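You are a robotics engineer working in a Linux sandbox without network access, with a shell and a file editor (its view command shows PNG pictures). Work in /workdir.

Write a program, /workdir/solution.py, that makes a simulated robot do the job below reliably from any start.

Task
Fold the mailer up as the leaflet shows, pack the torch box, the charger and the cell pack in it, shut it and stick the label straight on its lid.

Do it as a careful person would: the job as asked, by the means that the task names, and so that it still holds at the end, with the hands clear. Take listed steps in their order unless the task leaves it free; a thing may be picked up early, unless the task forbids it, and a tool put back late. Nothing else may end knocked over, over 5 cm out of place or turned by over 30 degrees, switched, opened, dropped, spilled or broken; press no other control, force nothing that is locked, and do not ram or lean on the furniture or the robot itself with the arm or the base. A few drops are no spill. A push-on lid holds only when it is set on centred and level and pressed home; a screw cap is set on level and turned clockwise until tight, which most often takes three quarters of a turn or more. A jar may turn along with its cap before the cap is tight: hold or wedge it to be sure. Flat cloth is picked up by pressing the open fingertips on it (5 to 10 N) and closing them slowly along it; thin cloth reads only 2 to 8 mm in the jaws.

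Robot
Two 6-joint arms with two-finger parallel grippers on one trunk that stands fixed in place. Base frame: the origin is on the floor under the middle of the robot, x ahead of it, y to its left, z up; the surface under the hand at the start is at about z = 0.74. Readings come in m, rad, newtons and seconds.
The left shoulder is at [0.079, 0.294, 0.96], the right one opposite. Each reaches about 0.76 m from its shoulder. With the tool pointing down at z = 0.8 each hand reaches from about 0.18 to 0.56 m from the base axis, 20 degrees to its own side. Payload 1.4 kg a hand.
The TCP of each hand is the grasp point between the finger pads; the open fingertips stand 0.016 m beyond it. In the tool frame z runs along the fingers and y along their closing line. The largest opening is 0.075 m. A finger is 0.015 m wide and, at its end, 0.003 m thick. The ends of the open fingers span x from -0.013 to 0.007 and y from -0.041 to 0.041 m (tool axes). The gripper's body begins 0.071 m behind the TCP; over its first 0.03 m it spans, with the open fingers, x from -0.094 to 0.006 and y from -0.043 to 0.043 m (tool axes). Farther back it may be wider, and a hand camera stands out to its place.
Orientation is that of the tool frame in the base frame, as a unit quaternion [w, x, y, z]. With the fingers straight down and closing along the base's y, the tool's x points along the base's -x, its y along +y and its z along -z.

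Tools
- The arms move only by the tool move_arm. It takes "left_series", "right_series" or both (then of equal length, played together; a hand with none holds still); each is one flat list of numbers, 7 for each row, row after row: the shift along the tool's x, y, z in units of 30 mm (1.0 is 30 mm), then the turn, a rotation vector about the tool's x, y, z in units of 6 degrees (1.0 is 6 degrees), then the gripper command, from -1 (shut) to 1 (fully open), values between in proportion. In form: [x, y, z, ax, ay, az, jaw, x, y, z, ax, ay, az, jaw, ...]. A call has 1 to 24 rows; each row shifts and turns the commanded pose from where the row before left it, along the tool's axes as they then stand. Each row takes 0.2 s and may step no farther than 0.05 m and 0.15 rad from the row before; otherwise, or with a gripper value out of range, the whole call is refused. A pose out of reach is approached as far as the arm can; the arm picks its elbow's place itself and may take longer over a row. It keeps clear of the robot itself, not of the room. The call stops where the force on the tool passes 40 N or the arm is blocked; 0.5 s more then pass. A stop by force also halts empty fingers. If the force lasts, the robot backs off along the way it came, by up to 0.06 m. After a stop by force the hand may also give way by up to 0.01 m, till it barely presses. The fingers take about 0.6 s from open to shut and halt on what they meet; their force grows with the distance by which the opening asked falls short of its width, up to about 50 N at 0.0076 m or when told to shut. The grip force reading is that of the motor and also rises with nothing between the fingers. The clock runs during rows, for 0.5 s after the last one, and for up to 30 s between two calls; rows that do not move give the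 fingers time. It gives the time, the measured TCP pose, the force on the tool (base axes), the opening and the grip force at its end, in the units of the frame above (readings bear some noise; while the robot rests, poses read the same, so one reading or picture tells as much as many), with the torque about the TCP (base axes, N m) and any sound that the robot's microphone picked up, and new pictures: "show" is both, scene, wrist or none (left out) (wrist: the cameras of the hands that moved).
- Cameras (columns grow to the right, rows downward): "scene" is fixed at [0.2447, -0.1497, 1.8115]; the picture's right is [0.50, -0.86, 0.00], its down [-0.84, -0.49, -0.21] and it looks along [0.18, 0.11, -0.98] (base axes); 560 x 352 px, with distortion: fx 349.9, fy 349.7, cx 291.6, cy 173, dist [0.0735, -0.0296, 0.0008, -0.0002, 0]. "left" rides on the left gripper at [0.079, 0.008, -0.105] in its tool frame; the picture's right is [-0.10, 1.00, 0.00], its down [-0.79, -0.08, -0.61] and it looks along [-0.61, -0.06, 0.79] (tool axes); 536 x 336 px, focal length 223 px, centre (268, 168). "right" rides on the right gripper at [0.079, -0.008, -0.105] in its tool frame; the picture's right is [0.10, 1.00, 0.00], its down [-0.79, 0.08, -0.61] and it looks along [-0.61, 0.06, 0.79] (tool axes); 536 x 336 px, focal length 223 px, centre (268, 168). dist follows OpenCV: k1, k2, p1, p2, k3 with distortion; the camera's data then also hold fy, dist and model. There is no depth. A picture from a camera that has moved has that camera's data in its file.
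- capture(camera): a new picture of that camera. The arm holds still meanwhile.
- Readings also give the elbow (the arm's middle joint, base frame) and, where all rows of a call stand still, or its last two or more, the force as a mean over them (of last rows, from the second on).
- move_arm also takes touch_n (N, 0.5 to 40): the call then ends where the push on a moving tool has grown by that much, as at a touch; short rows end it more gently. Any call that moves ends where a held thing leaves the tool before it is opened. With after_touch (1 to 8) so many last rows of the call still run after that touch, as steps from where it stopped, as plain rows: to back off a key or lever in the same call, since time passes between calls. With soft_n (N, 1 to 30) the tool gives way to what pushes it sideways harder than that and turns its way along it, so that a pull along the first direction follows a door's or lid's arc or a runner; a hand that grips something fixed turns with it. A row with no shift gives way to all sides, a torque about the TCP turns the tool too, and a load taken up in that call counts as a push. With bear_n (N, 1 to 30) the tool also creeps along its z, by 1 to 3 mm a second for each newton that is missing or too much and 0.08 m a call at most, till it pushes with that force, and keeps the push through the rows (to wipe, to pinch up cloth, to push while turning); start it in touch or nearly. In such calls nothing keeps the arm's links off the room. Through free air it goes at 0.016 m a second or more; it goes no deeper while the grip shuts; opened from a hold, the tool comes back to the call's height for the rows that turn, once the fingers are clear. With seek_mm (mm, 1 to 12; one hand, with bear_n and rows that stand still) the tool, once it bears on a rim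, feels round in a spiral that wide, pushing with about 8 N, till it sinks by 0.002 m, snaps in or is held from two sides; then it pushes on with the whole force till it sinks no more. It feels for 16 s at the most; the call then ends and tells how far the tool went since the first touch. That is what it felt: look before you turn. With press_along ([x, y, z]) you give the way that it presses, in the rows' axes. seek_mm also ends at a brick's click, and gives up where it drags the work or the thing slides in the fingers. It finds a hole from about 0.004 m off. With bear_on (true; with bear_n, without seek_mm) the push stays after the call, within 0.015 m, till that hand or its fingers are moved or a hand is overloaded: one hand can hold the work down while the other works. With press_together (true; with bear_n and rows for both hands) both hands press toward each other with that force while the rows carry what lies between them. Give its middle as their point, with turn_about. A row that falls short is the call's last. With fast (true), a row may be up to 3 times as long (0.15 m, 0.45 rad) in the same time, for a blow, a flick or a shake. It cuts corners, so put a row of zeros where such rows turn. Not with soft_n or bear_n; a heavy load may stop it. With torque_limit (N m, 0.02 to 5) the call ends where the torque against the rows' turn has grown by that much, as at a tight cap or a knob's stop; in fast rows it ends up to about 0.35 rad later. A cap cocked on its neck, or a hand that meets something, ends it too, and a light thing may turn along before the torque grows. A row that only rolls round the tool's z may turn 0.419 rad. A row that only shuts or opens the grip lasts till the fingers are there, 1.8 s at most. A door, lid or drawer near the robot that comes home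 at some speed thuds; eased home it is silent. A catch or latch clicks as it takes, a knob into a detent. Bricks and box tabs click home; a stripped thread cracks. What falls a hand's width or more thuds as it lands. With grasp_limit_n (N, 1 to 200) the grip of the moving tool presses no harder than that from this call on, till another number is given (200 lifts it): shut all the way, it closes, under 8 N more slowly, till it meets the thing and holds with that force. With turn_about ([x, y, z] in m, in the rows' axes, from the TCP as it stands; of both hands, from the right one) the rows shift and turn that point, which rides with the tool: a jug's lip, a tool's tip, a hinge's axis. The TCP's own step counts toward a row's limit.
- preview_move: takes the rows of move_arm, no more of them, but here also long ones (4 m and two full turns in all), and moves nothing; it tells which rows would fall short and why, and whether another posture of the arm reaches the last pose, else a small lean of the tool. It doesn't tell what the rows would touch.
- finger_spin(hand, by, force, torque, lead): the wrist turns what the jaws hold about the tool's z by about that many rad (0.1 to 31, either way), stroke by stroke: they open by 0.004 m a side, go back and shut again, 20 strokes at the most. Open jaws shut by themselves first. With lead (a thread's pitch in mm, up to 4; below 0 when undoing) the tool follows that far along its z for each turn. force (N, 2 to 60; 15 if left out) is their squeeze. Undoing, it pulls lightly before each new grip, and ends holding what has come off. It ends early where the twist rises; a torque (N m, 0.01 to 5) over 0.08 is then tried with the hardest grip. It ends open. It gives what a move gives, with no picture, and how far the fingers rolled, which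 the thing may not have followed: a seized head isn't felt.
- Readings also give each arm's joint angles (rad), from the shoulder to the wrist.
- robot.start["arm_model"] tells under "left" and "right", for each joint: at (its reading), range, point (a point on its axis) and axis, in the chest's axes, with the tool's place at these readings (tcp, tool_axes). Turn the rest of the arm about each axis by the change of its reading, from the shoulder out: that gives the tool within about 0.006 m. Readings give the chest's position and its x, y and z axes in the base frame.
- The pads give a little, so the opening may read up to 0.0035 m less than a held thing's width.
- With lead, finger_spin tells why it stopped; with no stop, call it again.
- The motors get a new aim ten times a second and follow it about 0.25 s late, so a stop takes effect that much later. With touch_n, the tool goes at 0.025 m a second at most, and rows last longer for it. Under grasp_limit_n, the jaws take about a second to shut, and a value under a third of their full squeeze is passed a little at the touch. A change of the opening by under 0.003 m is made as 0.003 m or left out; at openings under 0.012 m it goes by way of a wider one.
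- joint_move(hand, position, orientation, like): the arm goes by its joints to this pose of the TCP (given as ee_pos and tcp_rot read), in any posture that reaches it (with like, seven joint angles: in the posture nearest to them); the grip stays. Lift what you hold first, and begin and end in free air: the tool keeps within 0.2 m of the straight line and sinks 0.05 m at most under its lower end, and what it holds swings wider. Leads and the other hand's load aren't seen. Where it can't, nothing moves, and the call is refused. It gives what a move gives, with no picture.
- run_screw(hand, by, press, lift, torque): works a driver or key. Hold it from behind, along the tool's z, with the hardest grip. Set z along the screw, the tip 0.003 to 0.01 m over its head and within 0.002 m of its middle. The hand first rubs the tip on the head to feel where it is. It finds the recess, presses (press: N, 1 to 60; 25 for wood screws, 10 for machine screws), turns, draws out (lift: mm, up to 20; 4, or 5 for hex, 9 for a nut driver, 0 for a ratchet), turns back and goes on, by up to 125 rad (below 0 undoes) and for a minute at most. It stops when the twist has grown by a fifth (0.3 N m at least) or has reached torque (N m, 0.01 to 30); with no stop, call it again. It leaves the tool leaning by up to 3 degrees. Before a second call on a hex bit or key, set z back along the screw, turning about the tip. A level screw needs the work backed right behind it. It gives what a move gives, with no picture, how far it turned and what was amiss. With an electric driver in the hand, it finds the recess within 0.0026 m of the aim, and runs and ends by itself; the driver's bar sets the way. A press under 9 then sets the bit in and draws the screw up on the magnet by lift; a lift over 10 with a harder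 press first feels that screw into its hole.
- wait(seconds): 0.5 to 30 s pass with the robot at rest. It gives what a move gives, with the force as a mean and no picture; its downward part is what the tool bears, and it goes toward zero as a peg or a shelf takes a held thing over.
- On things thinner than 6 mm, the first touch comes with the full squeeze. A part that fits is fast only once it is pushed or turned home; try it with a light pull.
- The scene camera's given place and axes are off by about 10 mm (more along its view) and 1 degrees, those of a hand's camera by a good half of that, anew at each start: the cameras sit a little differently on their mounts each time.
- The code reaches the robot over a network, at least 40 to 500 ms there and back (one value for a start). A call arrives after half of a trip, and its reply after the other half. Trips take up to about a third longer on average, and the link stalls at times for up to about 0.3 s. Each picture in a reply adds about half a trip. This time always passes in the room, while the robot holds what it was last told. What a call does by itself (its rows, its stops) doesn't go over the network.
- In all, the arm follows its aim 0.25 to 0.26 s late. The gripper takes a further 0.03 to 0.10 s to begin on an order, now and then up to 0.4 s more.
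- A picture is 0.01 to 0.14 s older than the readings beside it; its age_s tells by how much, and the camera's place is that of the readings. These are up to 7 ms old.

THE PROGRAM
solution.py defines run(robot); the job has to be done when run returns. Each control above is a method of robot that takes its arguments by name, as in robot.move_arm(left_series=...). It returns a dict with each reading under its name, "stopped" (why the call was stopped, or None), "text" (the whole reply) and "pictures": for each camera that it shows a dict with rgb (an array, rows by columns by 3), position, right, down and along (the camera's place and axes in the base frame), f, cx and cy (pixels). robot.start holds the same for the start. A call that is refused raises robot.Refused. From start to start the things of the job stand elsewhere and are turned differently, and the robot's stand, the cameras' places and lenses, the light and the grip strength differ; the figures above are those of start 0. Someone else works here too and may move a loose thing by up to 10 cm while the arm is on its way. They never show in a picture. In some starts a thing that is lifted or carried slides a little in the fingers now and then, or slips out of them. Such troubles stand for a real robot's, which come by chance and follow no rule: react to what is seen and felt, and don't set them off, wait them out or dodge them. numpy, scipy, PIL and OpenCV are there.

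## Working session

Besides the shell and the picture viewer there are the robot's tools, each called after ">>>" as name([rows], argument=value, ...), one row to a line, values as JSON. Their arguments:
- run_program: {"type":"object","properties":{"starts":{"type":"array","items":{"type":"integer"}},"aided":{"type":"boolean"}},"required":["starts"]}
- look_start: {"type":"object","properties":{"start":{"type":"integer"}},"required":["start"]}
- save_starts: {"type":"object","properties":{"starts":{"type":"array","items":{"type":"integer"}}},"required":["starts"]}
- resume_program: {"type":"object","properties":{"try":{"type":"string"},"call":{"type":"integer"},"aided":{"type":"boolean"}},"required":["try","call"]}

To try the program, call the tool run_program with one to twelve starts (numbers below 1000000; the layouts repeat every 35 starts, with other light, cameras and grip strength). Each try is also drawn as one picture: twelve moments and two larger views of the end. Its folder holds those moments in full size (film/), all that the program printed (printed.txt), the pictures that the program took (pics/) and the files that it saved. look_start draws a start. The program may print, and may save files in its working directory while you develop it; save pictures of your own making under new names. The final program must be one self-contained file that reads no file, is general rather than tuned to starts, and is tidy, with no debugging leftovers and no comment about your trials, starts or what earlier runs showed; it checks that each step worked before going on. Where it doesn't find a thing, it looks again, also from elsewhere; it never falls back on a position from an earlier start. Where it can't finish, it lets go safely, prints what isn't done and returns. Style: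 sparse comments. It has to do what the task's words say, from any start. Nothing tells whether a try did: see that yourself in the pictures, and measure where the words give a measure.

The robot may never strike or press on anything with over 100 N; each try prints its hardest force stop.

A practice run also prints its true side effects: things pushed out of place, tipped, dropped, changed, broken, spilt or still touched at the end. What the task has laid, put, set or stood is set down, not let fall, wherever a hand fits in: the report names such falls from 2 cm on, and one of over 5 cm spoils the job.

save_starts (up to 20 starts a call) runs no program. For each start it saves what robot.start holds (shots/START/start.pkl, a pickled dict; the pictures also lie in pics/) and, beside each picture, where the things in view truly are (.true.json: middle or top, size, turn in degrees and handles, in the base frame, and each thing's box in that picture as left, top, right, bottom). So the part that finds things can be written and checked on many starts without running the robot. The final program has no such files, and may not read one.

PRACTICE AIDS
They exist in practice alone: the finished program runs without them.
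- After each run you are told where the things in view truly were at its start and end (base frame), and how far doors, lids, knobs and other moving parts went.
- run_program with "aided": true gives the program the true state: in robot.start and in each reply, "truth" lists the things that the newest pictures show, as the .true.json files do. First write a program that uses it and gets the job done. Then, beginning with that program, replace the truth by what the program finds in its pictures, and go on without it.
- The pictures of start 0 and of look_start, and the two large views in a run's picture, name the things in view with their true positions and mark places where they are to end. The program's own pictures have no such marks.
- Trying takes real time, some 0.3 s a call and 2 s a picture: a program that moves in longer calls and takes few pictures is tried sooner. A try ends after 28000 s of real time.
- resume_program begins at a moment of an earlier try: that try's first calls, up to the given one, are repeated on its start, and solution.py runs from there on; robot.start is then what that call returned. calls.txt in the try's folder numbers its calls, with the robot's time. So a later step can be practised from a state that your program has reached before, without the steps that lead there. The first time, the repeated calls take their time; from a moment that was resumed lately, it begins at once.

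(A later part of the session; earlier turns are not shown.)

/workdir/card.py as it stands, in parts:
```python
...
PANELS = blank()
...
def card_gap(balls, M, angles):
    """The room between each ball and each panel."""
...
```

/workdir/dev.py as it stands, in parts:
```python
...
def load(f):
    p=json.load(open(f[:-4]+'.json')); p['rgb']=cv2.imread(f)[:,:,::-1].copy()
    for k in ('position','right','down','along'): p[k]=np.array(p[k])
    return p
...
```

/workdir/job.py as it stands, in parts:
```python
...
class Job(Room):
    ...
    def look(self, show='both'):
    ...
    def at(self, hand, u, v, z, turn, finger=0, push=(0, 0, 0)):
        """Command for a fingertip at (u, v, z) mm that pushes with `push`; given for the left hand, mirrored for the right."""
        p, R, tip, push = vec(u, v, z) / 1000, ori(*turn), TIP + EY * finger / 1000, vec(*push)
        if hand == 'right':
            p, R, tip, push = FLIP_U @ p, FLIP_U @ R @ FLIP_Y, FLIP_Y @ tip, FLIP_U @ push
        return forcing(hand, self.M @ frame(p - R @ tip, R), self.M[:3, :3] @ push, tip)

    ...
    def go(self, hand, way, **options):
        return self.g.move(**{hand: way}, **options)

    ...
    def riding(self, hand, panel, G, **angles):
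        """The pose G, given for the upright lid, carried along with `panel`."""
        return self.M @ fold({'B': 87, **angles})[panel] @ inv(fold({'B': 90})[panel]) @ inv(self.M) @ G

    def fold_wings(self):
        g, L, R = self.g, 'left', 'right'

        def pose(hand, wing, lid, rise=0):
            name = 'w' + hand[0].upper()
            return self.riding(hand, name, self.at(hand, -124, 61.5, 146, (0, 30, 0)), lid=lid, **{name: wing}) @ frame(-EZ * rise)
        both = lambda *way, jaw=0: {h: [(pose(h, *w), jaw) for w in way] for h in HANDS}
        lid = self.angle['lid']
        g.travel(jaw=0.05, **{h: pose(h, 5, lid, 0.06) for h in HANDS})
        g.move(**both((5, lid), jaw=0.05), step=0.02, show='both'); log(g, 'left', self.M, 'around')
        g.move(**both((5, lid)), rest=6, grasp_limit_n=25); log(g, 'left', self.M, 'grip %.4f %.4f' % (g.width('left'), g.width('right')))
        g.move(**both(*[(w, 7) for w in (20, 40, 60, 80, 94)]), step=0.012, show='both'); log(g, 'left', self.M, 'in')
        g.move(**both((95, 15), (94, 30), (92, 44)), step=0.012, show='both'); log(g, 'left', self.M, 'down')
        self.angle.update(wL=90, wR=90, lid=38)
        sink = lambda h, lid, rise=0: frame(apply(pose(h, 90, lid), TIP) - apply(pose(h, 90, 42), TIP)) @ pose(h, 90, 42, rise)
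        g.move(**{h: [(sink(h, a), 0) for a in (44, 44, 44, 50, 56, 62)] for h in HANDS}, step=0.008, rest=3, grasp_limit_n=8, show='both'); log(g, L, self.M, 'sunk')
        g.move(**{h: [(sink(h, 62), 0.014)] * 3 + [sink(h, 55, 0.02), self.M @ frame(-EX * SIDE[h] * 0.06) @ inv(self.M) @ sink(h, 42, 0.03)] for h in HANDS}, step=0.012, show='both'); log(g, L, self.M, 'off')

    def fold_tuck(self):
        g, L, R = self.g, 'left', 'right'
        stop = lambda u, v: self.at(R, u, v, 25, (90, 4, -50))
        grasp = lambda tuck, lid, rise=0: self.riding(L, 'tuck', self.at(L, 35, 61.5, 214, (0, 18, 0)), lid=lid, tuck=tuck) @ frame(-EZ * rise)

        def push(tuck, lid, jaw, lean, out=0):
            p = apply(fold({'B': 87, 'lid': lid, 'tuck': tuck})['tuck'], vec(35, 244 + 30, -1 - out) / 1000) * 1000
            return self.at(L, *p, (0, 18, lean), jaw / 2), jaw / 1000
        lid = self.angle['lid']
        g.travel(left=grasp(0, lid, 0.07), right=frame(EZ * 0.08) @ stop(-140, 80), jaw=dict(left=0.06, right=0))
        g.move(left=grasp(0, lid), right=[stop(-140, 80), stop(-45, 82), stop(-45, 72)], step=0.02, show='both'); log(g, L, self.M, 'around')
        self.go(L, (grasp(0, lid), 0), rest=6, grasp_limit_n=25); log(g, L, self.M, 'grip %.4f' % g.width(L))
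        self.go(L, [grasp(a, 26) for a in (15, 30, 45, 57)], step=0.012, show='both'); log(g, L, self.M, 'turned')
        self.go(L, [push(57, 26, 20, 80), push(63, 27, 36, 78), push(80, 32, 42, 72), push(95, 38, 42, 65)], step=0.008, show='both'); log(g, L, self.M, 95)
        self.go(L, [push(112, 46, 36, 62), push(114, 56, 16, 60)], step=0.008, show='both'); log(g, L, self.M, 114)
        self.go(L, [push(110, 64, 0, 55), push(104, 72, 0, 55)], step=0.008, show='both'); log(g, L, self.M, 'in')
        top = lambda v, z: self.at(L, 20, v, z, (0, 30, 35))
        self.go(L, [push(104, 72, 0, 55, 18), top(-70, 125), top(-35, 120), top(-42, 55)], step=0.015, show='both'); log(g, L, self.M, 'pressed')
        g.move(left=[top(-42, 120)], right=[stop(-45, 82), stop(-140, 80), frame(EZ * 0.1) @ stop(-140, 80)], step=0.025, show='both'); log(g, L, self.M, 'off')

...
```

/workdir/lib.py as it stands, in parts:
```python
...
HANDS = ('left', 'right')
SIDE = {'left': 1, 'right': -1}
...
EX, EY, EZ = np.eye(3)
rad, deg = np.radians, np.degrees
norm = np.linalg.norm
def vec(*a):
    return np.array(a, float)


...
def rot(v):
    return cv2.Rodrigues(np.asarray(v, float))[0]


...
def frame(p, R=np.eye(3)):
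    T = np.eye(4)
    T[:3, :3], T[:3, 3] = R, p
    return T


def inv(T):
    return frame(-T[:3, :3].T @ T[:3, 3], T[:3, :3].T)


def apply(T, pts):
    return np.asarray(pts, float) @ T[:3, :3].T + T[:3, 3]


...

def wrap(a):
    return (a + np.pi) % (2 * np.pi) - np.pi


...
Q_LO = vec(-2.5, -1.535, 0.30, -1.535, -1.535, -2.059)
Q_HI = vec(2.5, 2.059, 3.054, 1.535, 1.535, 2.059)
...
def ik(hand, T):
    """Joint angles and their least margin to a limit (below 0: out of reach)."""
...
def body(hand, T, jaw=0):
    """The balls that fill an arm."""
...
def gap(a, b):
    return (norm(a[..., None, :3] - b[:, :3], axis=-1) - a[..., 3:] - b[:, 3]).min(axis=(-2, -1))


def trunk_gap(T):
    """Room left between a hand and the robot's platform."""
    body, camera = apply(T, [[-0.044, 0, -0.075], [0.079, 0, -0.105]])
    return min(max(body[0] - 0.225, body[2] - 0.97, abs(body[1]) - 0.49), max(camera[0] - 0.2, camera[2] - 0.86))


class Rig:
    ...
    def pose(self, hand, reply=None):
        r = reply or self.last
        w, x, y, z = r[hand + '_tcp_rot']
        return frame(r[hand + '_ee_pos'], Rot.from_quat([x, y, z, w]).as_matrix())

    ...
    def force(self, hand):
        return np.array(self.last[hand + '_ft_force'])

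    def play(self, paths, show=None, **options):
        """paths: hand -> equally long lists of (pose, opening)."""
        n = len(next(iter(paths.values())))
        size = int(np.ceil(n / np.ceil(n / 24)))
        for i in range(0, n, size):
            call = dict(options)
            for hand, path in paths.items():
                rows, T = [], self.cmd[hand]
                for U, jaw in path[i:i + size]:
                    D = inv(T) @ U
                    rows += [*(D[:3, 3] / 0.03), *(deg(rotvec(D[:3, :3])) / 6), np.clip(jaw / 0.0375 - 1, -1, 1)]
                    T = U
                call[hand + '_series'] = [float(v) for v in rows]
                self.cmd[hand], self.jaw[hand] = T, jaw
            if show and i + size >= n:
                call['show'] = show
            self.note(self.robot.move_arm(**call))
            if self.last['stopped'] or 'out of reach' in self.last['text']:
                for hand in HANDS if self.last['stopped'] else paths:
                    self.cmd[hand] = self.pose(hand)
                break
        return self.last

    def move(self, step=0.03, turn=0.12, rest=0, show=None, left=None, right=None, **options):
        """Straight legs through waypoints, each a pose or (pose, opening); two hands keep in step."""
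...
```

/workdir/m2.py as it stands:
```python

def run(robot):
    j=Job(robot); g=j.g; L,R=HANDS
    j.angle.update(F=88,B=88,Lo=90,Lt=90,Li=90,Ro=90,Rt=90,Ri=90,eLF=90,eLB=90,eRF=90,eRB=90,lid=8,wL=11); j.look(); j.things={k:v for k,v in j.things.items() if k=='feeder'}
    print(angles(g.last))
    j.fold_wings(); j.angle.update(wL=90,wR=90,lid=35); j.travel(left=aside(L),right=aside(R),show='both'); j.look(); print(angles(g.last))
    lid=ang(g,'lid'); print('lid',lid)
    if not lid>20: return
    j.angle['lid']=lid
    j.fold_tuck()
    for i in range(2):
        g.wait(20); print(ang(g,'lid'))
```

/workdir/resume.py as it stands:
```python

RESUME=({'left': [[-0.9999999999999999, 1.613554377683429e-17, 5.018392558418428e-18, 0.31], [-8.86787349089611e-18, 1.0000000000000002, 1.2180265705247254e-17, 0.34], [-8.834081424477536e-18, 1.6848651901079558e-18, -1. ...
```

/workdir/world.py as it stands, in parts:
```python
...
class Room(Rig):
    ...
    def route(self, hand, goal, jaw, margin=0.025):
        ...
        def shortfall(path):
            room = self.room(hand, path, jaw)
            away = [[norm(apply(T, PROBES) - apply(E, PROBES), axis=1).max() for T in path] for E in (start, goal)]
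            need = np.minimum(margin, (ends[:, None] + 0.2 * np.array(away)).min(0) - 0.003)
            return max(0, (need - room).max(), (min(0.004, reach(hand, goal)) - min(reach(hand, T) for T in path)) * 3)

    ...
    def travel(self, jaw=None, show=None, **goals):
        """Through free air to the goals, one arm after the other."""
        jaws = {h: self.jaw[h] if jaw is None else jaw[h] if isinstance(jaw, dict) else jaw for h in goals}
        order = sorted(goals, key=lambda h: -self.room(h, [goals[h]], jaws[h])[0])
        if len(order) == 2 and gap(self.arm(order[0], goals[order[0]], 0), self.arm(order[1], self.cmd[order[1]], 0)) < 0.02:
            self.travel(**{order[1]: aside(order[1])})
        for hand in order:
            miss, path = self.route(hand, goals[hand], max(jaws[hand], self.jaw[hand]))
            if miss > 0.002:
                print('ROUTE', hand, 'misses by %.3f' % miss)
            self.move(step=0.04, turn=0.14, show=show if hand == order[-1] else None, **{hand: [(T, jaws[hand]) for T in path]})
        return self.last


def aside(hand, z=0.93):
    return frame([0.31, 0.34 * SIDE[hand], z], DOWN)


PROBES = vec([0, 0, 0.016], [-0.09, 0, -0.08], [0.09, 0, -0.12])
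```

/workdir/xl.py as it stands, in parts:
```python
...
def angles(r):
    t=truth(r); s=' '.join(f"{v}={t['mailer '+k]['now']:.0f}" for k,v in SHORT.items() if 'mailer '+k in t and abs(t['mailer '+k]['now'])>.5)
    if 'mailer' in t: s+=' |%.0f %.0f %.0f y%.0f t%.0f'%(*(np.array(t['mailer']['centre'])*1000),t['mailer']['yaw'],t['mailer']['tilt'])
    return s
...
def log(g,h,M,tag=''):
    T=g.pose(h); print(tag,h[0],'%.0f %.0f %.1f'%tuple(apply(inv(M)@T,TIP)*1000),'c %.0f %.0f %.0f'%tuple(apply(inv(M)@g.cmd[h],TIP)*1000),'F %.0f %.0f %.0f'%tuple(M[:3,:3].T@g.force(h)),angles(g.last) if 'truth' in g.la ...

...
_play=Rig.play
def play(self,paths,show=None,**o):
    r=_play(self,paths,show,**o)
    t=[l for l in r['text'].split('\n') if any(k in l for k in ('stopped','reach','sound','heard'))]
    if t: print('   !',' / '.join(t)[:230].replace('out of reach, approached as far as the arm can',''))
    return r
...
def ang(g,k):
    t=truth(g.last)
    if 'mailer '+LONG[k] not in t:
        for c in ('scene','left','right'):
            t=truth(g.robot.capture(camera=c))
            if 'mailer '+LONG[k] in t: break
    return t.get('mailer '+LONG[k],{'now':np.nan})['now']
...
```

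>>> resume_program(try="075_start1", call=258, aided=true)

```text
start 1: the program ran to its end; ended at 691 s after 11 calls; force stops 0; side effects: none; picture: runs/077_start1/film.png
truly, at the start (base frame, m): mailer middle [0.411, 0.055, 0.741], turned -83.0 degrees; torch box middle [0.312, 0.351, 0.753], turned 141.0 degrees; mailer inside top [0.415, 0.055, 0.743], turned -83.0 degrees; charger middle [0.607, 0.314, 0.751], turned 164.0 degrees; cell pack middle [0.317, -0.252, 0.752], turned -79.0 degrees; label middle [0.479, -0.366, 0.815], turned -77.0 degrees; mailer right front ear middle [0.334, -0.078, 0.741], turned to -0.0 degrees (shut 90.0, open 0.0); mailer right wall top middle [0.43, -0.109, 0.741], turned to 0.0 degrees (shut 90.0, open 0.0); mailer right inner wall middle [0.434, -0.143, 0.741], turned to 0.0 degrees (shut 90.0, open 0.0); mailer right outer wall middle [0.426, -0.075, 0.741], turned to 0.0 degrees (shut 90.0, open 0.0); mailer left front ear middle [0.306, 0.166, 0.741], turned to -0.0 degrees (shut 90.0, open 0.0); mailer front wall middle [0.319, 0.044, 0.741], turned to 0.0 degrees (shut 90.0, open 0.0); mailer left outer wall middle [0.396, 0.184, 0.741], turned to 0.0 degrees (shut 90.0, open 0.0); mailer left wall top middle [0.392, 0.218, 0.741], turned to 0.0 degrees (shut 90.0, open 0.0); mailer left inner wall middle [0.388, 0.252, 0.741], turned to 0.0 degrees (shut 90.0, open 0.0); mailer right back ear middle [0.517, -0.056, 0.741], turned to 0.0 degrees (shut 90.0, open 0.0)
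truly, at the end (base frame, m): mailer middle [0.428, 0.194, 0.741], turned -98.0 degrees; torch box middle [0.44, 0.25, 0.756], turned 76.0 degrees; mailer inside top [0.432, 0.194, 0.743], turned -98.0 degrees; charger middle [0.437, 0.193, 0.754], turned 79.0 degrees; cell pack middle [0.43, 0.135, 0.755], turned -98.0 degrees; label middle [0.482, -0.361, 0.815], turned -80.0 degrees; mailer left lid wing middle [0.458, 0.282, 0.854], turned to 78.4 degrees (shut 90.0, open 0.0); mailer left wall top middle [0.441, 0.288, 0.805], turned to 75.7 degrees (shut 90.0, open 0.0); mailer left front ear middle [0.407, 0.293, 0.772], turned to 89.6 degrees (shut 90.0, open 0.0); mailer tuck flap middle [0.439, 0.192, 0.944], turned to -5.4 degrees (shut 90.0, open 0.0); mailer left inner wall middle [0.441, 0.285, 0.775], turned to 103.5 degrees (shut 90.0, open 0.0); mailer left outer wall middle [0.442, 0.292, 0.773], turned to 89.7 degrees (shut 90.0, open 0.0); mailer front wall middle [0.366, 0.203, 0.773], turned to 89.6 degrees (shut 90.0, open 0.0); mailer lid middle [0.467, 0.188, 0.861], turned to 19.4 degrees (shut 90.0, open 0.0); label feeder middle [0.517, -0.355, 0.777], turned -80.0 degrees; mailer right lid wing middle [0.432, 0.101, 0.854], turned to 77.8 degrees (shut 90.0, open 0.0)
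truly, parts that move: mailer right front ear turns from 90 (shut) to 0 (open) degrees: -0 at the start, -0 to 89.6 on the way, 89.5 at the end; mailer right wall top turns from 90 (shut) to 0 (open) degrees: 0 at the start, 0 to 81 on the way, 81 at the end; mailer right inner wall turns from 90 (shut) to 0 (open) degrees: 0 at the start, 0 to 98.3 on the way, 98.3 at the end; mailer right outer wall turns from 90 (shut) to 0 (open) degrees: 0 at the start, 0 to 89.6 on the way, 89.6 at the end; mailer left front ear turns from 90 (shut) to 0 (open) degrees: -0 at the start, -0 to 89.6 on the way, 89.6 at the end; mailer front wall turns from 90 (shut) to 0 (open) degrees: 0 at the start, 0 to 89.8 on the way, 89.6 at the end; mailer left outer wall turns from 90 (shut) to 0 (open) degrees: 0 at the start, 0 to 89.7 on the way, 89.7 at the end; mailer left wall top turns from 90 (shut) to 0 (open) degrees: 0 at the start, 0 to 75.8 on the way, 75.7 at the end
Li=103 Lt=76 Lo=90 Rt=81 eRF=90 wL=12 wR=-1 |410 22 741 y-91 t0
around l -125 55 147.2 c -124 54 145 F -1 -1 2 Li=103 Lt=76 Lo=90 Ri=98 Rt=81 Ro=90 lid=7 tuck=-6 wL=12 wR=-1 |410 22 741 y-91 t0
grip 0.0024 0.0024 l -125 54 145.5 c -124 54 145 F -0 0 1 Li=103 Lt=76 Lo=90 Ri=98 Rt=81 Ro=90 lid=3 tuck=-6 wL=5 wR=6 |407 21 742 y-90 t0
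in l -80 29 150.5 c -84 22 143 F 2 2 2 Li=103 Lt=76 Lo=90 Ri=98 Rt=81 Ro=90 B=89 lid=6 tuck=-6 wL=92 wR=91 |415 23 746 y-92 t4
down l -83 -11 110.7 c -86 -17 102 F 1 3 2 Li=103 Lt=76 Lo=90 Ri=98 Rt=81 Ro=90 lid=38 eLF=90 eRF=90 wL=90 wR=90 |430 22 741 y-91 t0
sunk l -82 -12 98.3 c -87 -24 75 F -0 -2 6 Li=103 Lt=76 Lo=90 Rt=81 Ro=90 F=90 lid=46 tuck=-9 eLF=90 eRF=90 wL=91 wR=91 |434 23 741 y-91 t0
   ! right hand : row 1 (row 1: the arm can't take that pose from this posture; short by 0.0 m and 0.087 rad)
off l -87 -21 81.8 c -87 -21 82 F -1 -1 2 Li=103 Lt=76 Lo=90 Ri=98 Rt=81 Ro=90 eLF=90 eRF=90 wL=79 wR=78 |434 22 741 y-91 t0
Li=104 Lt=76 Lo=90 F=90 lid=19 tuck=-5 eLF=90 wL=78 wR=78 |428 194 741 y-98 t0
lid 19.4
```

```bash
cd /workdir; python - <<'E'
import pickle
from lib import *
np.set_printoptions(precision=3,suppress=True,linewidth=150)
C=pickle.load(open('runs/077_start1/cmds.pkl','rb'))
for t,c,j in C[2:8]:
    T={h:np.array(c[h]) for h in HANDS}
    print(round(t),[ (ik(h,T[h])[0],round(ik(h,T[h])[1],2),round(trunk_gap(T[h]),3)) for h in HANDS],round(gap(*[body(h,T[h],j[h]) for h in HANDS]),3))
    print('    ',T['right'][:3,3],T['right'][:3,2],apply(T['right'],[.079,0,-.105]))
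E
```

```text
658 [(array([-0.264,  0.457,  1.594,  0.822, -0.471,  1.196]), np.float64(0.68), np.float64(0.232)), (array([ 0.369,  0.469,  1.581,  0.757,  0.43 , -1.047]), np.float64(0.67), np.float64(0.228))] 0.158
     [ 0.46  -0.108  0.901] [ 0.128  0.496 -0.859] [ 0.443 -0.228  0.951]
663 [(array([-0.264,  0.457,  1.594,  0.822, -0.471,  1.196]), np.float64(0.68), np.float64(0.232)), (array([ 0.369,  0.469,  1.581,  0.757,  0.43 , -1.047]), np.float64(0.67), np.float64(0.228))] 0.158
     [ 0.46  -0.108  0.901] [ 0.128  0.496 -0.859] [ 0.443 -0.228  0.951]
666 [(array([-0.564,  0.289,  1.877,  0.47 ,  0.325, -0.533]), np.float64(0.98), np.float64(0.103)), (array([ 0.666,  0.384,  1.741,  0.557, -0.389,  0.662]), np.float64(0.83), np.float64(0.101))] 0.018
     [ 0.424 -0.062  0.898] [ 0.557 -0.045 -0.829] [ 0.301 -0.052  0.941]
670 [(array([-0.822,  0.303,  2.688, -0.951,  0.766, -0.362]), np.float64(0.37), np.float64(0.056)), (array([ 0.944,  0.368,  2.519, -0.762, -0.903,  0.476]), np.float64(0.54), np.float64(0.053))] 0.041
     [ 0.378 -0.063  0.85 ] [ 0.945 -0.034 -0.326] [ 0.253 -0.057  0.809]
674 [(array([-0.824,  0.404,  2.707, -1.034,  0.74 , -0.358]), np.float64(0.35), np.float64(0.047)), (array([ 0.949,  0.448,  2.538, -0.821, -0.876,  0.478]), np.float64(0.52), np.float64(0.044))] 0.043
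     [ 0.37  -0.064  0.823] [ 0.933 -0.016 -0.358] [ 0.244 -0.062  0.787]
676 [(array([-0.819,  0.395,  2.71 , -1.06 ,  0.744, -0.349]), np.float64(0.34), np.float64(0.051)), (array([ 0.952,  0.422,  2.527, -0.892, -0.905,  0.462]), np.float64(0.53), np.float64(0.057))] 0.045
     [ 0.38  -0.055  0.847] [ 0.957 -0.011 -0.289] [ 0.257 -0.048  0.802]
```

```bash
cd /workdir; grep -h "row " runs/*/printed.txt | sed 's/[0-9.]\+/N/g' | sort | uniq -c | sort -rn | head -12 | cut -c1-260; grep -l "posture" runs/*/printed.txt | tr '\n' ' '; grep -B1 -A1 "posture" runs/07*/printed.txt | cut -c1-250 | head -20
```

```text
      7    ! left hand : row N (row N: joint N at its end (N is at the shoulder); short by N m and N rad)
      6    ! stopped in row N (left hand): the held thing left the tool; the commanded pose is now the measured one
      6    ! left hand : row N (row N: the arm would meet the robot's body; short by N m and N rad)
      5    ! stopped in row N (left hand): the force on the tool passed its limit at N N (the readings are from after the stop); the commanded pose is now the measured one
      4    ! right hand : row N (row N: joint N at its end (N is at the shoulder); short by N m and N rad)
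      3 , N, N, N, N, N, N, N, N, N, N, N, N (row N: the arm would meet the other arm; short by N m and N rad; no clear posture reaches the last pose from here)
      3    ! stopped in row N (right hand): the arm was blocked (hand on something outside); the commanded pose is now the measured one
      3    ! right hand : row N (row N: the arm can't take that pose from this posture; short by N m and N rad)
      3    ! left hand : row N (row N: the arm can't take that pose from this posture; short by N m and N rad)
      2 N N N -N N N left hand would fall short: row N, N, N, N, N, N, N, N, N, N, N, N, N, N, N, N (row N: the arm would meet the robot's body; short by N
      2    ! stopped in row N (right hand): the force on the tool passed its limit at N N (the readings are from after the stop); the commanded pose is now the measured one
      1 {'stopped': None, 'text': "left hand would fall short: row N, N, N, N, N, N, N, N, N, N, N, N, N (row N: the arm would meet the robot's body; short by N m and N rad; no clear posture reaches the last pose from here)", 'left hand would fall short': "row
runs/003_start0/printed.txt runs/014_start9/printed.txt runs/019_start1/printed.txt runs/041_start1/printed.txt runs/045_start1/printed.txt runs/047_start1/printed.txt runs/062_start1/printed.txt runs/077_start1/printed.txt runs/077_start1/printed.txt-sunk l -82 -12 98.3 c -87 -24 75 F -0 -2 6 Li=103 Lt=76 Lo=90 Rt=81 Ro=90 F=90 lid=46 tuck=-9 eLF=90 eRF=90 wL=91 wR=91 |434 23 741 y-91 t0
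runs/077_start1/printed.txt:   ! right hand : row 1 (row 1: the arm can't take that pose from this posture; short by 0.0 m and 0.087 rad)
runs/077_start1/printed.txt-off l -87 -21 81.8 c -87 -21 82 F -1 -1 2 Li=103 Lt=76 Lo=90 Ri=98 Rt=81 Ro=90 eLF=90 eRF=90 wL=79 wR=78 |434 22 741 y-91 t0
```

```bash
cd /workdir; for r in 041 045 047 062; do grep -B1 -A1 "take that pose" runs/${r}_start1/printed.txt | cut -c1-220; echo; done
```

```text
   ! left hand : row 15 (row 15: the arm can't take that pose from this posture; short by 0.018 m and 0.052 rad)
pin r 49 -42 2.5 c 71 -100 -79 F -2 -0 25 F=1 B=56 eRF=1 eLB=10 eRB=-1 wL=14 |420 13 741 y-100 t0
   ! left hand : row 2 (row 2: the arm can't take that pose from this posture; short by 0.007 m and 0.017 rad)
in B=56.4 lid=nan F -7.4 -0.6 -1.7
--
   rel B=100.5 lid=10.7 F 5.6 0.1 -3.2
   ! left hand : row 12 (row 12: the arm can't take that pose from this posture; short by 0.011 m and 0.0 rad)
behind B=65.8 lid=nan F -3.3 -0.5 0.6

B off l -111 20 93.1 c -116 15 92 F -0 2 -1 F=87 B=47 eLF=89 eRF=1 eLB=92 wL=14 |434 -2 741 y-95 t0
   ! right hand : row 1 (row 1: the arm can't take that pose from this posture; short by 0.0 m and 0.087 rad)
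hold 0.0352 l -46 -59 31.7 c -50 -61 28 F -2 -3 1 F=50 B=52 eLF=89 eRF=1 eLB=92 |471 -4 742 y-96 t0

B off l -113 20 91.6 c -116 16 92 F 0 1 -1 F=92 eLF=116 eLB=90 wL=12 |416 -12 741 y-97 t0
   ! right hand : row 1 (row 1: the arm can't take that pose from this posture; short by 0.0 m and 0.07 rad)
hold 0.0117 l -43 -50 39.4 c -50 -62 28 F 2 2 0 F=72 B=52 eLF=89 eRF=1 eLB=90 |446 -17 741 y-98 t0

unpin l -35 -63 2.3 c -40 -52 -7 F -0 -3 5 F=22 B=55 lid=8 eRF=1 eRB=1 |535 -28 745 y-114 t3
   ! left hand : row 9 (row 9: the arm can't take that pose from this posture; short by 0.008 m and 0.035 rad) / stopped in row 9 (left hand): the force on the tool passed its limit at 54 N
press 15 l -18 -120 1.9 c -18 -120 2 F 0 -2 0 F=27 B=55 eRF=1 eRB=1 |548 -37 741 y-117 t0
```

```bash
cd /workdir
python - <<'E'
s=open('job.py').read()
a=s.index("        sink = lambda h, lid"); b=s.index("    def fold_tuck")
s=s[:a]+'''        leave = lambda h: [(pose(h, 90, 42), 0.014)] * 3 + [pose(h, 88, 42, 0.04), self.M @ frame(-EX * SIDE[h] * 0.06) @ inv(self.M) @ pose(h, 80, 35, 0.04)]
        self.go(L, leave(L), step=0.015, show='both'); log(g, L, self.M, 'L off')
        self.look()
        top = lambda v, z: self.at(L, -5, v, z, (0, 35, -8))
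        g.travel(left=top(15, 185), jaw=0)
        self.go(L, [top(-2, 160), top(-4, 138)], step=0.012, show='both'); log(g, L, self.M, 'top')
        self.go(R, leave(R), step=0.015, show='both'); log(g, L, self.M, 'R off')
        self.go(L, [top(-8, 115)], step=0.012, show='both'); log(g, L, self.M, 'pressing')
        self.go(L, [top(-14, 80)], step=0.012, show='both'); log(g, L, self.M, 'pressed')
        self.go(L, [top(0, 120), top(30, 180)], step=0.02)

'''+s[b:]
open('job.py','w').write(s)
s=open('lib.py').read()
old=s[s.index("            if self.last['stopped'] or 'out of reach'"):s.index("        return self.last\n\n    def move")]
new='''            if self.last['stopped']:
                self.cmd = {h: self.pose(h) for h in HANDS}
                break
            if 'short by' in self.last['text']:
                off = sum(np.array([spread(T, self.pose(h)) for T, _ in path[i:i + size]]) for h, path in paths.items())
                done = i + len(off) - int(np.argmin(off[::-1]))
                for hand, path in paths.items():
                    self.cmd[hand], self.jaw[hand] = path[done - 1]
                if done < n and tries:
                    return self.play({h: path[done:] for h, path in paths.items()}, show, tries - 1, **options)
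                break
'''
s=s.replace(old,new).replace("def play(self, paths, show=None, **options)","def play(self, paths, show=None, tries=2, **options)")
s=s.replace("def wrap(a):",'''def spread(A, B):
    """How far a hand's corners lie apart in two poses."""
    corners = vec([0, 0, 0.016], [-0.09, 0, -0.08], [0.09, 0, -0.12])
    return norm(apply(A, corners) - apply(B, corners), axis=1).max()


def wrap(a):''')
open('lib.py','w').write(s)
s=open('xl.py').read()
s=s.replace("def play(self,paths,show=None,**o):\n    r=_play(self,paths,show,**o)","def play(self,paths,show=None,*a,**o):\n    r=_play(self,paths,show,*a,**o)")
open('xl.py','w').write(s)
s=open('world.py').read()
s=s.replace("[[norm(apply(T, PROBES) - apply(E, PROBES), axis=1).max() for T in path] for E in (start, goal)]","[[spread(T, E) for T in path] for E in (start, goal)]").replace("\n\nPROBES = vec([0, 0, 0.016], [-0.09, 0, -0.08], [0.09, 0, -0.12])\n","")
open('world.py','w').write(s)
E
./mk.sh lib.py card.py world.py xl.py job.py m2.py resume.py; ANG="dict(lid=30,B=88)" python dry.py .425 .022 -91
```

```text
built
calls 26!! call 9 ['fold_wings:758', 'travel:375'] {'left': 0.077} {'left': [-0.3, 0.62, 1.0, 1.46, -0.62, 1.22]}
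```

```bash
cd /workdir; python - <<'E'
s=open('job.py').read()
s=s.replace("        self.go(L, leave(L), step=0.015, show='both'); log(g, L, self.M, 'L off')\n","        away = {h: leave(h) for h in HANDS}\n        self.go(L, away[L], step=0.015, show='both'); log(g, L, self.M, 'L off')\n").replace("self.go(R, leave(R), step","self.go(R, away[R], step")
open('job.py','w').write(s)
E
./mk.sh lib.py card.py world.py xl.py job.py m2.py resume.py
```

```text
built
```

>>> resume_program(try="075_start1", call=258, aided=true)

```text
start 1: the program ran to its end; ended at 702 s after 19 calls; force stops 0; side effects: none; picture: runs/078_start1/film.png
truly, at the start (base frame, m): mailer middle [0.411, 0.055, 0.741], turned -83.0 degrees; torch box middle [0.312, 0.351, 0.753], turned 141.0 degrees; mailer inside top [0.415, 0.055, 0.743], turned -83.0 degrees; charger middle [0.607, 0.314, 0.751], turned 164.0 degrees; cell pack middle [0.317, -0.252, 0.752], turned -79.0 degrees; label middle [0.479, -0.366, 0.815], turned -77.0 degrees; mailer right front ear middle [0.334, -0.078, 0.741], turned to -0.0 degrees (shut 90.0, open 0.0); mailer right wall top middle [0.43, -0.109, 0.741], turned to 0.0 degrees (shut 90.0, open 0.0); mailer right inner wall middle [0.434, -0.143, 0.741], turned to 0.0 degrees (shut 90.0, open 0.0); mailer right outer wall middle [0.426, -0.075, 0.741], turned to 0.0 degrees (shut 90.0, open 0.0); mailer left front ear middle [0.306, 0.166, 0.741], turned to -0.0 degrees (shut 90.0, open 0.0); mailer front wall middle [0.319, 0.044, 0.741], turned to 0.0 degrees (shut 90.0, open 0.0); mailer left outer wall middle [0.396, 0.184, 0.741], turned to 0.0 degrees (shut 90.0, open 0.0); mailer left wall top middle [0.392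, 0.218, 0.741], turned to 0.0 degrees (shut 90.0, open 0.0); mailer left inner wall middle [0.388, 0.252, 0.741], turned to 0.0 degrees (shut 90.0, open 0.0); mailer right back ear middle [0.517, -0.056, 0.741], turned to 0.0 degrees (shut 90.0, open 0.0)
truly, at the end (base frame, m): mailer middle [0.375, 0.021, 0.741], turned -85.0 degrees; torch box middle [0.375, 0.08, 0.756], turned 88.0 degrees; mailer inside top [0.379, 0.022, 0.743], turned -85.0 degrees; charger middle [0.383, 0.03, 0.754], turned 92.0 degrees; cell pack middle [0.389, -0.025, 0.755], turned -83.0 degrees; label middle [0.482, -0.361, 0.815], turned -80.0 degrees; mailer left lid wing middle [0.383, 0.114, 0.853], turned to 79.1 degrees (shut 90.0, open 0.0); mailer left wall top middle [0.367, 0.116, 0.805], turned to 75.7 degrees (shut 90.0, open 0.0); label feeder middle [0.517, -0.355, 0.777], turned -80.0 degrees; mailer left outer wall middle [0.366, 0.119, 0.773], turned to 89.7 degrees (shut 90.0, open 0.0); mailer left inner wall middle [0.367, 0.112, 0.775], turned to 103.4 degrees (shut 90.0, open 0.0); black lead middle [0.374, 0.545, 0.743]; mailer right lid wing middle [0.399, -0.069, 0.853], turned to 78.6 degrees (shut 90.0, open 0.0); mailer right wall top middle [0.383, -0.074, 0.805], turned to 81.0 degrees (shut 90.0, open 0.0); mailer right outer wall middle [0.383, -0.077, 0.773], turned to 89.6 degrees (shut 90.0, open 0.0); black plug middle [0.486, 0.517, 0.746], turned -90.0 degrees
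truly, parts that move: mailer right front ear turns from 90 (shut) to 0 (open) degrees: -0 at the start, -0 to 89.6 on the way, 89.5 at the end; mailer right wall top turns from 90 (shut) to 0 (open) degrees: 0 at the start, 0 to 81 on the way, 81 at the end; mailer right inner wall turns from 90 (shut) to 0 (open) degrees: 0 at the start, 0 to 98.3 on the way, 98.3 at the end; mailer right outer wall turns from 90 (shut) to 0 (open) degrees: 0 at the start, 0 to 89.6 on the way, 89.6 at the end; mailer left front ear turns from 90 (shut) to 0 (open) degrees: -0 at the start, -0 to 89.6 on the way, 89.6 at the end; mailer front wall turns from 90 (shut) to 0 (open) degrees: 0 at the start, 0 to 89.5 on the way, 89.5 at the end; mailer left outer wall turns from 90 (shut) to 0 (open) degrees: 0 at the start, 0 to 89.7 on the way, 89.7 at the end; mailer left wall top turns from 90 (shut) to 0 (open) degrees: 0 at the start, 0 to 75.8 on the way, 75.7 at the end
Li=103 Lt=76 Lo=90 Rt=81 eRF=90 wL=12 wR=-1 |410 22 741 y-91 t0
around l -125 54 146.4 c -124 54 145 F -1 -3 1 Li=103 Lt=76 Lo=90 Ri=98 Rt=81 Ro=90 lid=7 tuck=-6 wL=12 wR=-1 |410 22 741 y-91 t0
grip 0.0024 0.0024 l -125 55 145.1 c -124 54 145 F -0 0 1 Li=103 Lt=76 Lo=90 Ri=98 Rt=81 Ro=90 lid=3 tuck=-6 wL=5 wR=6 |407 21 742 y-90 t0
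in l -81 28 149.5 c -84 22 143 F -1 -5 -1 Li=103 Lt=76 Lo=90 Ri=98 Rt=81 Ro=90 B=89 lid=7 tuck=-6 wL=92 wR=92 |413 22 747 y-91 t5
down l -84 -11 110.3 c -86 -17 102 F 1 2 2 Li=103 Lt=76 Lo=90 Ri=98 Rt=81 Ro=90 lid=38 eLF=90 eRF=90 wL=90 wR=90 |430 23 742 y-91 t0
L off l -157 -44 132.1 c -157 -45 133 F 1 1 -1 Lt=76 Ri=98 Rt=81 Ro=90 F=89 lid=38 tuck=-6 eLF=90 eRF=90 wL=87 wR=90 |430 23 741 y-91 t0
top l -2 3 141.5 c -5 -4 138 F 1 2 2 Li=103 Rt=81 Ro=90 F=89 B=91 lid=39 tuck=-6 eRF=90 wL=87 wR=90 |430 22 741 y-91 t0
R off l -2 2 141.5 c -5 -4 138 F 0 3 0 Li=103 Lt=76 Rt=81 Ro=90 F=90 B=91 lid=37 tuck=-6 eRF=90 wL=87 wR=87 |427 21 741 y-91 t0
pressing l -2 -1 121.2 c -5 -8 115 F -1 -1 2 Li=103 Lt=76 Rt=81 Ro=90 B=91 lid=32 tuck=-6 eRF=90 wL=86 wR=86 |402 22 741 y-88 t0
pressed l -1 -3 95.4 c -5 -14 80 F -1 1 3 Li=103 Lt=76 Rt=81 Ro=90 B=91 lid=31 tuck=-6 eRF=90 wL=86 wR=86 |381 21 741 y-86 t0
Li=103 Lt=76 Ri=98 Rt=81 Ro=90 wL=79 wR=79 |375 21 741 y-85 t0
lid nan
```

```bash
cd /workdir
cat > pb.py <<'E'
# probing helper: from pb import *
import os
os.system('cat lib.py card.py world.py xl.py job.py > v/mod.py')
exec(open('v/mod.py').read())
class F0:
    start=dict(stopped=None,text='',time=0,**{h+k:v for h in ('left','right') for k,v in (('_ee_pos',[.3,.3*SIDE[h],.95]),('_tcp_rot',[0,0,1,0]),('_width',.075),('_ft_force',[0,0,0]))})
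j=Job(F0); L,R=HANDS
BOX=dict(F=88,B=88,Lo=90,Lt=90,Li=90,Ro=90,Rt=90,Ri=90,eLF=90,eLB=90,eRF=90,eRB=90)
def place(x,y,yaw=-90): j.M=frame([x,y,.74],rot(EZ*rad(yaw)))
NAMES=list(PANELS)
def info(h,T,jaw=0,skip=(),**ang):
    q,m=ik(h,T); b=body(h,T,jaw); keep=[i for i in range(len(b)-4) if i>25 or i%13>3]
    c=card_gap(b[keep],j.M,{**j.angle,**ang})
    for k in skip: c[:20-2,NAMES.index(k)]=9
    i,k=np.unravel_index(c.argmin(),c.shape)
    return 'm%.2f(q%d) tr%.0f tb%.0f %s:%d %.0f'%(m,np.argmin(np.minimum(q-Q_LO,Q_HI-q)),trunk_gap(T)*1000,((b[keep,2]-b[keep,3]).min()-.74)*1000,NAMES[k],keep[i],c.min()*1000)
def two(A,B,ja=0,jb=0): return 'gap %.0f'%(gap(body(L,A,ja),body(R,B,jb))*1000)
E
cat > t4.py <<'E'
from pb import *
j.angle.update(BOX,wL=88,wR=88)
for x,y,yaw in ((.43,.02,-90),(.45,0,-90),(.43,-.02,-105),(.45,-.03,-110),(.43,0,-120)):
  place(x,y,yaw); print('==',x,y,yaw)
  W=j.riding(R,'wR',j.at(R,-124,61.5,146,(0,30,0)),lid=42,wR=90)
  WL=j.riding(L,'wL',j.at(L,-124,61.5,146,(0,30,0)),lid=42,wL=90)
  print('wing',info(R,W,skip=['wR'],lid=42),'|',info(L,WL,skip=['wL'],lid=42),two(WL,W))
  for u,lean in ((0,30),(10,35),(-15,25)):
    G=lambda t,l:j.riding(L,'tuck',j.at(L,u,61.5,214,(0,lean,0)),lid=l,tuck=t)
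    print(' u',u,lean,two(G(-5,40),W,.04),' | '.join('%d: '%t+info(L,G(t,26),skip=['tuck'],lid=26,tuck=t) for t in (0,57,70,80)))
  for u in (10,25):
    for turn in ((90,4,-50),(90,4,-62),(75,4,-55)):
      S=j.at(R,-u,66,25,turn); print('  stop',u,turn,info(R,S,skip=['B'],lid=26),two(G(0,26),S),two(G(60,26),S))
E
python t4.py
```

```text
== 0.43 0.02 -90
wing m0.58(q2) tr74 tb59 tuck:12 1 | m0.45(q2) tr74 tb59 tuck:25 1 gap 51
 u 0 30 gap -10 0: m0.81(q3) tr171 tb220 tuck:35 48 | 57: m0.24(q3) tr93 tb149 tuck:27 46 | 70: m-0.27(q3) tr91 tb118 tuck:27 46 | 80: m-0.57(q3) tr94 tb70 F:28 44
 u 10 35 gap -10 0: m0.85(q3) tr172 tb218 tuck:35 38 | 57: m0.21(q3) tr93 tb148 tuck:35 36 | 70: m-0.27(q3) tr92 tb118 tuck:35 36 | 80: m-0.55(q3) tr95 tb72 tuck:35 36
 u -15 25 gap -6 0: m0.78(q3) tr171 tb221 tuck:27 51 | 57: m0.26(q3) tr93 tb149 tuck:27 49 | 70: m-0.28(q3) tr91 tb117 tuck:27 49 | 80: m-0.60(q3) tr94 tb68 F:28 45
  stop 10 (90, 4, -50) m0.42(q4) tr212 tb34 lid:23 -7 gap 102 gap 89
  stop 10 (90, 4, -62) m0.50(q4) tr212 tb28 lid:10 -5 gap 125 gap 115
  stop 10 (75, 4, -55) m0.09(q2) tr239 tb32 lid:7 4 gap 116 gap 119
  stop 25 (90, 4, -50) m0.44(q4) tr212 tb34 lid:23 -7 gap 102 gap 89
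  stop 25 (90, 4, -62) m0.52(q4) tr212 tb28 eRB:23 -7 gap 124 gap 115
  stop 25 (75, 4, -55) m0.10(q2) tr239 tb32 lid:7 4 gap 111 gap 119
== 0.45 0 -90
wing m0.57(q2) tr94 tb59 tuck:12 1 | m0.57(q2) tr94 tb59 tuck:25 1 gap 56
 u 0 30 gap -7 0: m0.67(q3) tr191 tb220 tuck:35 48 | 57: m0.31(q3) tr113 tb149 tuck:27 46 | 70: m-0.17(q3) tr111 tb118 tuck:27 46 | 80: m-0.46(q3) tr114 tb70 F:28 44
 u 10 35 gap -7 0: m0.71(q3) tr192 tb218 tuck:35 38 | 57: m0.28(q3) tr113 tb148 tuck:35 36 | 70: m-0.17(q3) tr112 tb118 tuck:35 36 | 80: m-0.44(q3) tr115 tb72 tuck:35 36
 u -15 25 gap -3 0: m0.64(q3) tr191 tb221 tuck:27 51 | 57: m0.33(q3) tr113 tb149 tuck:27 49 | 70: m-0.18(q3) tr111 tb117 tuck:27 49 | 80: m-0.49(q3) tr114 tb68 F:28 45
  stop 10 (90, 4, -50) m0.33(q4) tr232 tb34 lid:23 -7 gap 102 gap 89
  stop 10 (90, 4, -62) m0.40(q4) tr232 tb28 lid:10 -5 gap 124 gap 115
  stop 10 (75, 4, -55) m-0.06(q2) tr259 tb32 lid:7 4 gap 119 gap 119
  stop 25 (90, 4, -50) m0.34(q4) tr232 tb34 lid:23 -7 gap 99 gap 89
  stop 25 (90, 4, -62) m0.41(q4) tr232 tb28 eRB:23 -7 gap 119 gap 115
  stop 25 (75, 4, -55) m-0.06(q2) tr259 tb32 lid:7 4 gap 114 gap 117
== 0.43 -0.02 -105
wing m0.50(q4) tr57 tb59 tuck:12 1 | m0.52(q2) tr102 tb59 tuck:25 1 gap 45
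 u 0 30 gap -14 0: m0.65(q5) tr174 tb220 tuck:35 48 | 57: m0.24(q3) tr98 tb149 tuck:27 46 | 70: m-0.24(q3) tr96 tb118 tuck:27 46 | 80: m-0.53(q3) tr99 tb71 F:28 44
 u 10 35 gap -14 0: m0.68(q5) tr174 tb218 tuck:35 38 | 57: m0.23(q3) tr98 tb148 tuck:35 36 | 70: m-0.23(q3) tr96 tb119 tuck:35 36 | 80: m-0.51(q3) tr100 tb73 tuck:35 36
 u -15 25 gap -12 0: m0.63(q3) tr175 tb221 tuck:27 51 | 57: m0.25(q3) tr99 tb149 tuck:27 49 | 70: m-0.25(q3) tr98 tb118 tuck:27 49 | 80: m-0.55(q3) tr101 tb69 F:28 45
  stop 10 (90, 4, -50) m0.82(q4) tr187 tb34 lid:23 -7 gap 107 gap 89
  stop 10 (90, 4, -62) m0.68(q4) tr183 tb28 lid:10 -5 gap 125 gap 115
  stop 10 (75, 4, -55) m0.53(q4) tr207 tb32 lid:7 4 gap 121 gap 119
  stop 25 (90, 4, -50) m0.83(q4) tr183 tb34 lid:23 -7 gap 106 gap 89
  stop 25 (90, 4, -62) m0.66(q4) tr180 tb28 eRB:23 -7 gap 125 gap 115
  stop 25 (75, 4, -55) m0.56(q4) tr203 tb32 lid:7 4 gap 116 gap 119
== 0.45 -0.03 -110
wing m0.46(q4) tr74 tb59 tuck:12 1 | m0.62(q2) tr133 tb59 tuck:25 1 gap 47
 u 0 30 gap -11 0: m0.51(q5) tr195 tb220 tuck:35 48 | 57: m0.28(q3) tr121 tb149 tuck:27 46 | 70: m-0.18(q3) tr119 tb118 tuck:27 46 | 80: m-0.46(q3) tr122 tb71 F:28 44
 u 10 35 gap -11 0: m0.53(q5) tr195 tb218 tuck:35 38 | 57: m0.28(q3) tr121 tb148 tuck:35 36 | 70: m-0.17(q3) tr120 tb118 tuck:35 36 | 80: m-0.44(q3) tr123 tb72 tuck:35 36
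 u -15 25 gap -10 0: m0.49(q3) tr197 tb221 tuck:27 51 | 57: m0.29(q3) tr123 tb149 tuck:27 49 | 70: m-0.19(q3) tr121 tb118 tuck:27 49 | 80: m-0.48(q3) tr124 tb69 F:28 45
  stop 10 (90, 4, -50) m0.82(q4) tr199 tb34 lid:23 -7 gap 108 gap 89
  stop 10 (90, 4, -62) m0.72(q4) tr195 tb28 lid:10 -5 gap 125 gap 115
  stop 10 (75, 4, -55) m0.55(q4) tr216 tb32 lid:7 4 gap 122 gap 119
  stop 25 (90, 4, -50) m0.86(q4) tr194 tb34 lid:23 -7 gap 108 gap 89
  stop 25 (90, 4, -62) m0.69(q4) tr189 tb28 eRB:23 -7 gap 125 gap 115
  stop 25 (75, 4, -55) m0.58(q4) tr211 tb32 lid:7 4 gap 122 gap 119
== 0.43 0 -120
wing m0.33(q4) tr52 tb59 tuck:12 1 | m0.52(q2) tr139 tb59 tuck:25 1 gap 34
 u 0 30 gap 10 0: m0.55(q5) tr178 tb220 tuck:35 48 | 57: m0.22(q3) tr110 tb149 tuck:27 46 | 70: m-0.31(q3) tr109 tb118 tuck:27 46 | 80: m-0.62(q3) tr111 tb69 F:28 44
 u 10 35 gap 10 0: m0.54(q5) tr178 tb218 tuck:35 38 | 57: m0.23(q3) tr110 tb148 tuck:35 36 | 70: m-0.29(q3) tr109 tb118 tuck:35 36 | 80: m-0.60(q3) tr111 tb70 tuck:35 36
 u -15 25 gap 15 0: m0.55(q5) tr181 tb221 tuck:27 51 | 57: m0.22(q3) tr113 tb149 tuck:27 49 | 70: m-0.33(q3) tr112 tb118 tuck:27 49 | 80: m-0.64(q3) tr114 tb68 F:28 45
  stop 10 (90, 4, -50) m1.00(q5) tr165 tb34 lid:23 -7 gap 108 gap 89
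  stop 10 (90, 4, -62) m0.73(q3) tr158 tb28 lid:10 -5 gap 125 gap 115
  stop 10 (75, 4, -55) m0.79(q4) tr176 tb32 lid:7 4 gap 122 gap 119
  stop 25 (90, 4, -50) m1.00(q2) tr157 tb34 lid:23 -7 gap 108 gap 89
  stop 25 (90, 4, -62) m0.71(q3) tr151 tb28 eRB:23 -7 gap 125 gap 115
  stop 25 (75, 4, -55) m0.77(q4) tr169 tb32 lid:7 4 gap 122 gap 119
```

```bash
cd /workdir
python - <<'E'
s=open('job.py').read()
a=s.index("        g.move(**both((95, 15), (94, 30), (92, 44))"); b=s.index("    def fold_tuck")
s=s[:a]+'''        g.move(**both((95, 15), (94, 30), (92, 44), (92, 51)), step=0.012, rest=3, show='both'); log(g, 'left', self.M, 'down')
        g.move(**both((91, 40), (90, 28)), step=0.012, show='both'); log(g, 'left', self.M, 'eased')
        self.angle.update(wL=85, wR=85, lid=24)
        leave = lambda h: [(pose(h, 90, 28), 0.014)] * 3 + [pose(h, 88, 28, 0.04), self.M @ frame(-EX * SIDE[h] * 0.06) @ inv(self.M) @ pose(h, 80, 25, 0.04)]
        g.move(**{h: leave(h) for h in HANDS}, step=0.015, show='both'); log(g, L, self.M, 'off')

'''+s[b:]
s=s.replace("grasp(a, 26) for a in (15, 30, 45, 57)","grasp(a, 24) for a in (15, 30, 45, 62)").replace("push(57, 26, 20, 80), push(63, 27, 36, 78), push(80, 32, 42, 72), push(95, 38, 42, 65)], step=0.008, show='both'); log(g, L, self.M, 95)","push(62, 24, 20, 82), push(68, 25, 36, 80)], step=0.008, show='both'); log(g, L, self.M, 68)\n        self.go(L, [push(82, 30, 42, 74), push(95, 38, 42, 65)], step=0.008, show='both'); log(g, L, self.M, 95)")
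s=s.replace("        self.go(L, [push(112, 46","        if ang(g, 'tuck') < 70: return\n        self.go(L, [push(112, 46")
open('job.py','w').write(s)
s=open('m2.py').read()
s=s.replace("j.angle.update(wL=90,wR=90,lid=35); j.travel(left=aside(L),right=aside(R),show='both'); j.look(); print(angles(g.last))","j.look(); print(angles(g.last))").replace("    lid=ang(g,'lid'); print('lid',lid)\n    if not lid>20: return\n    j.angle['lid']=lid\n","    if not ang(g,'wL')>70: return\n")
open('m2.py','w').write(s)
E
./mk.sh lib.py card.py world.py xl.py job.py m2.py resume.py; ANG="dict(lid=23,B=88,wL=85,wR=85,tuck=80)" python dry.py .42 .022 -91
```

```text
built
calls 19
```

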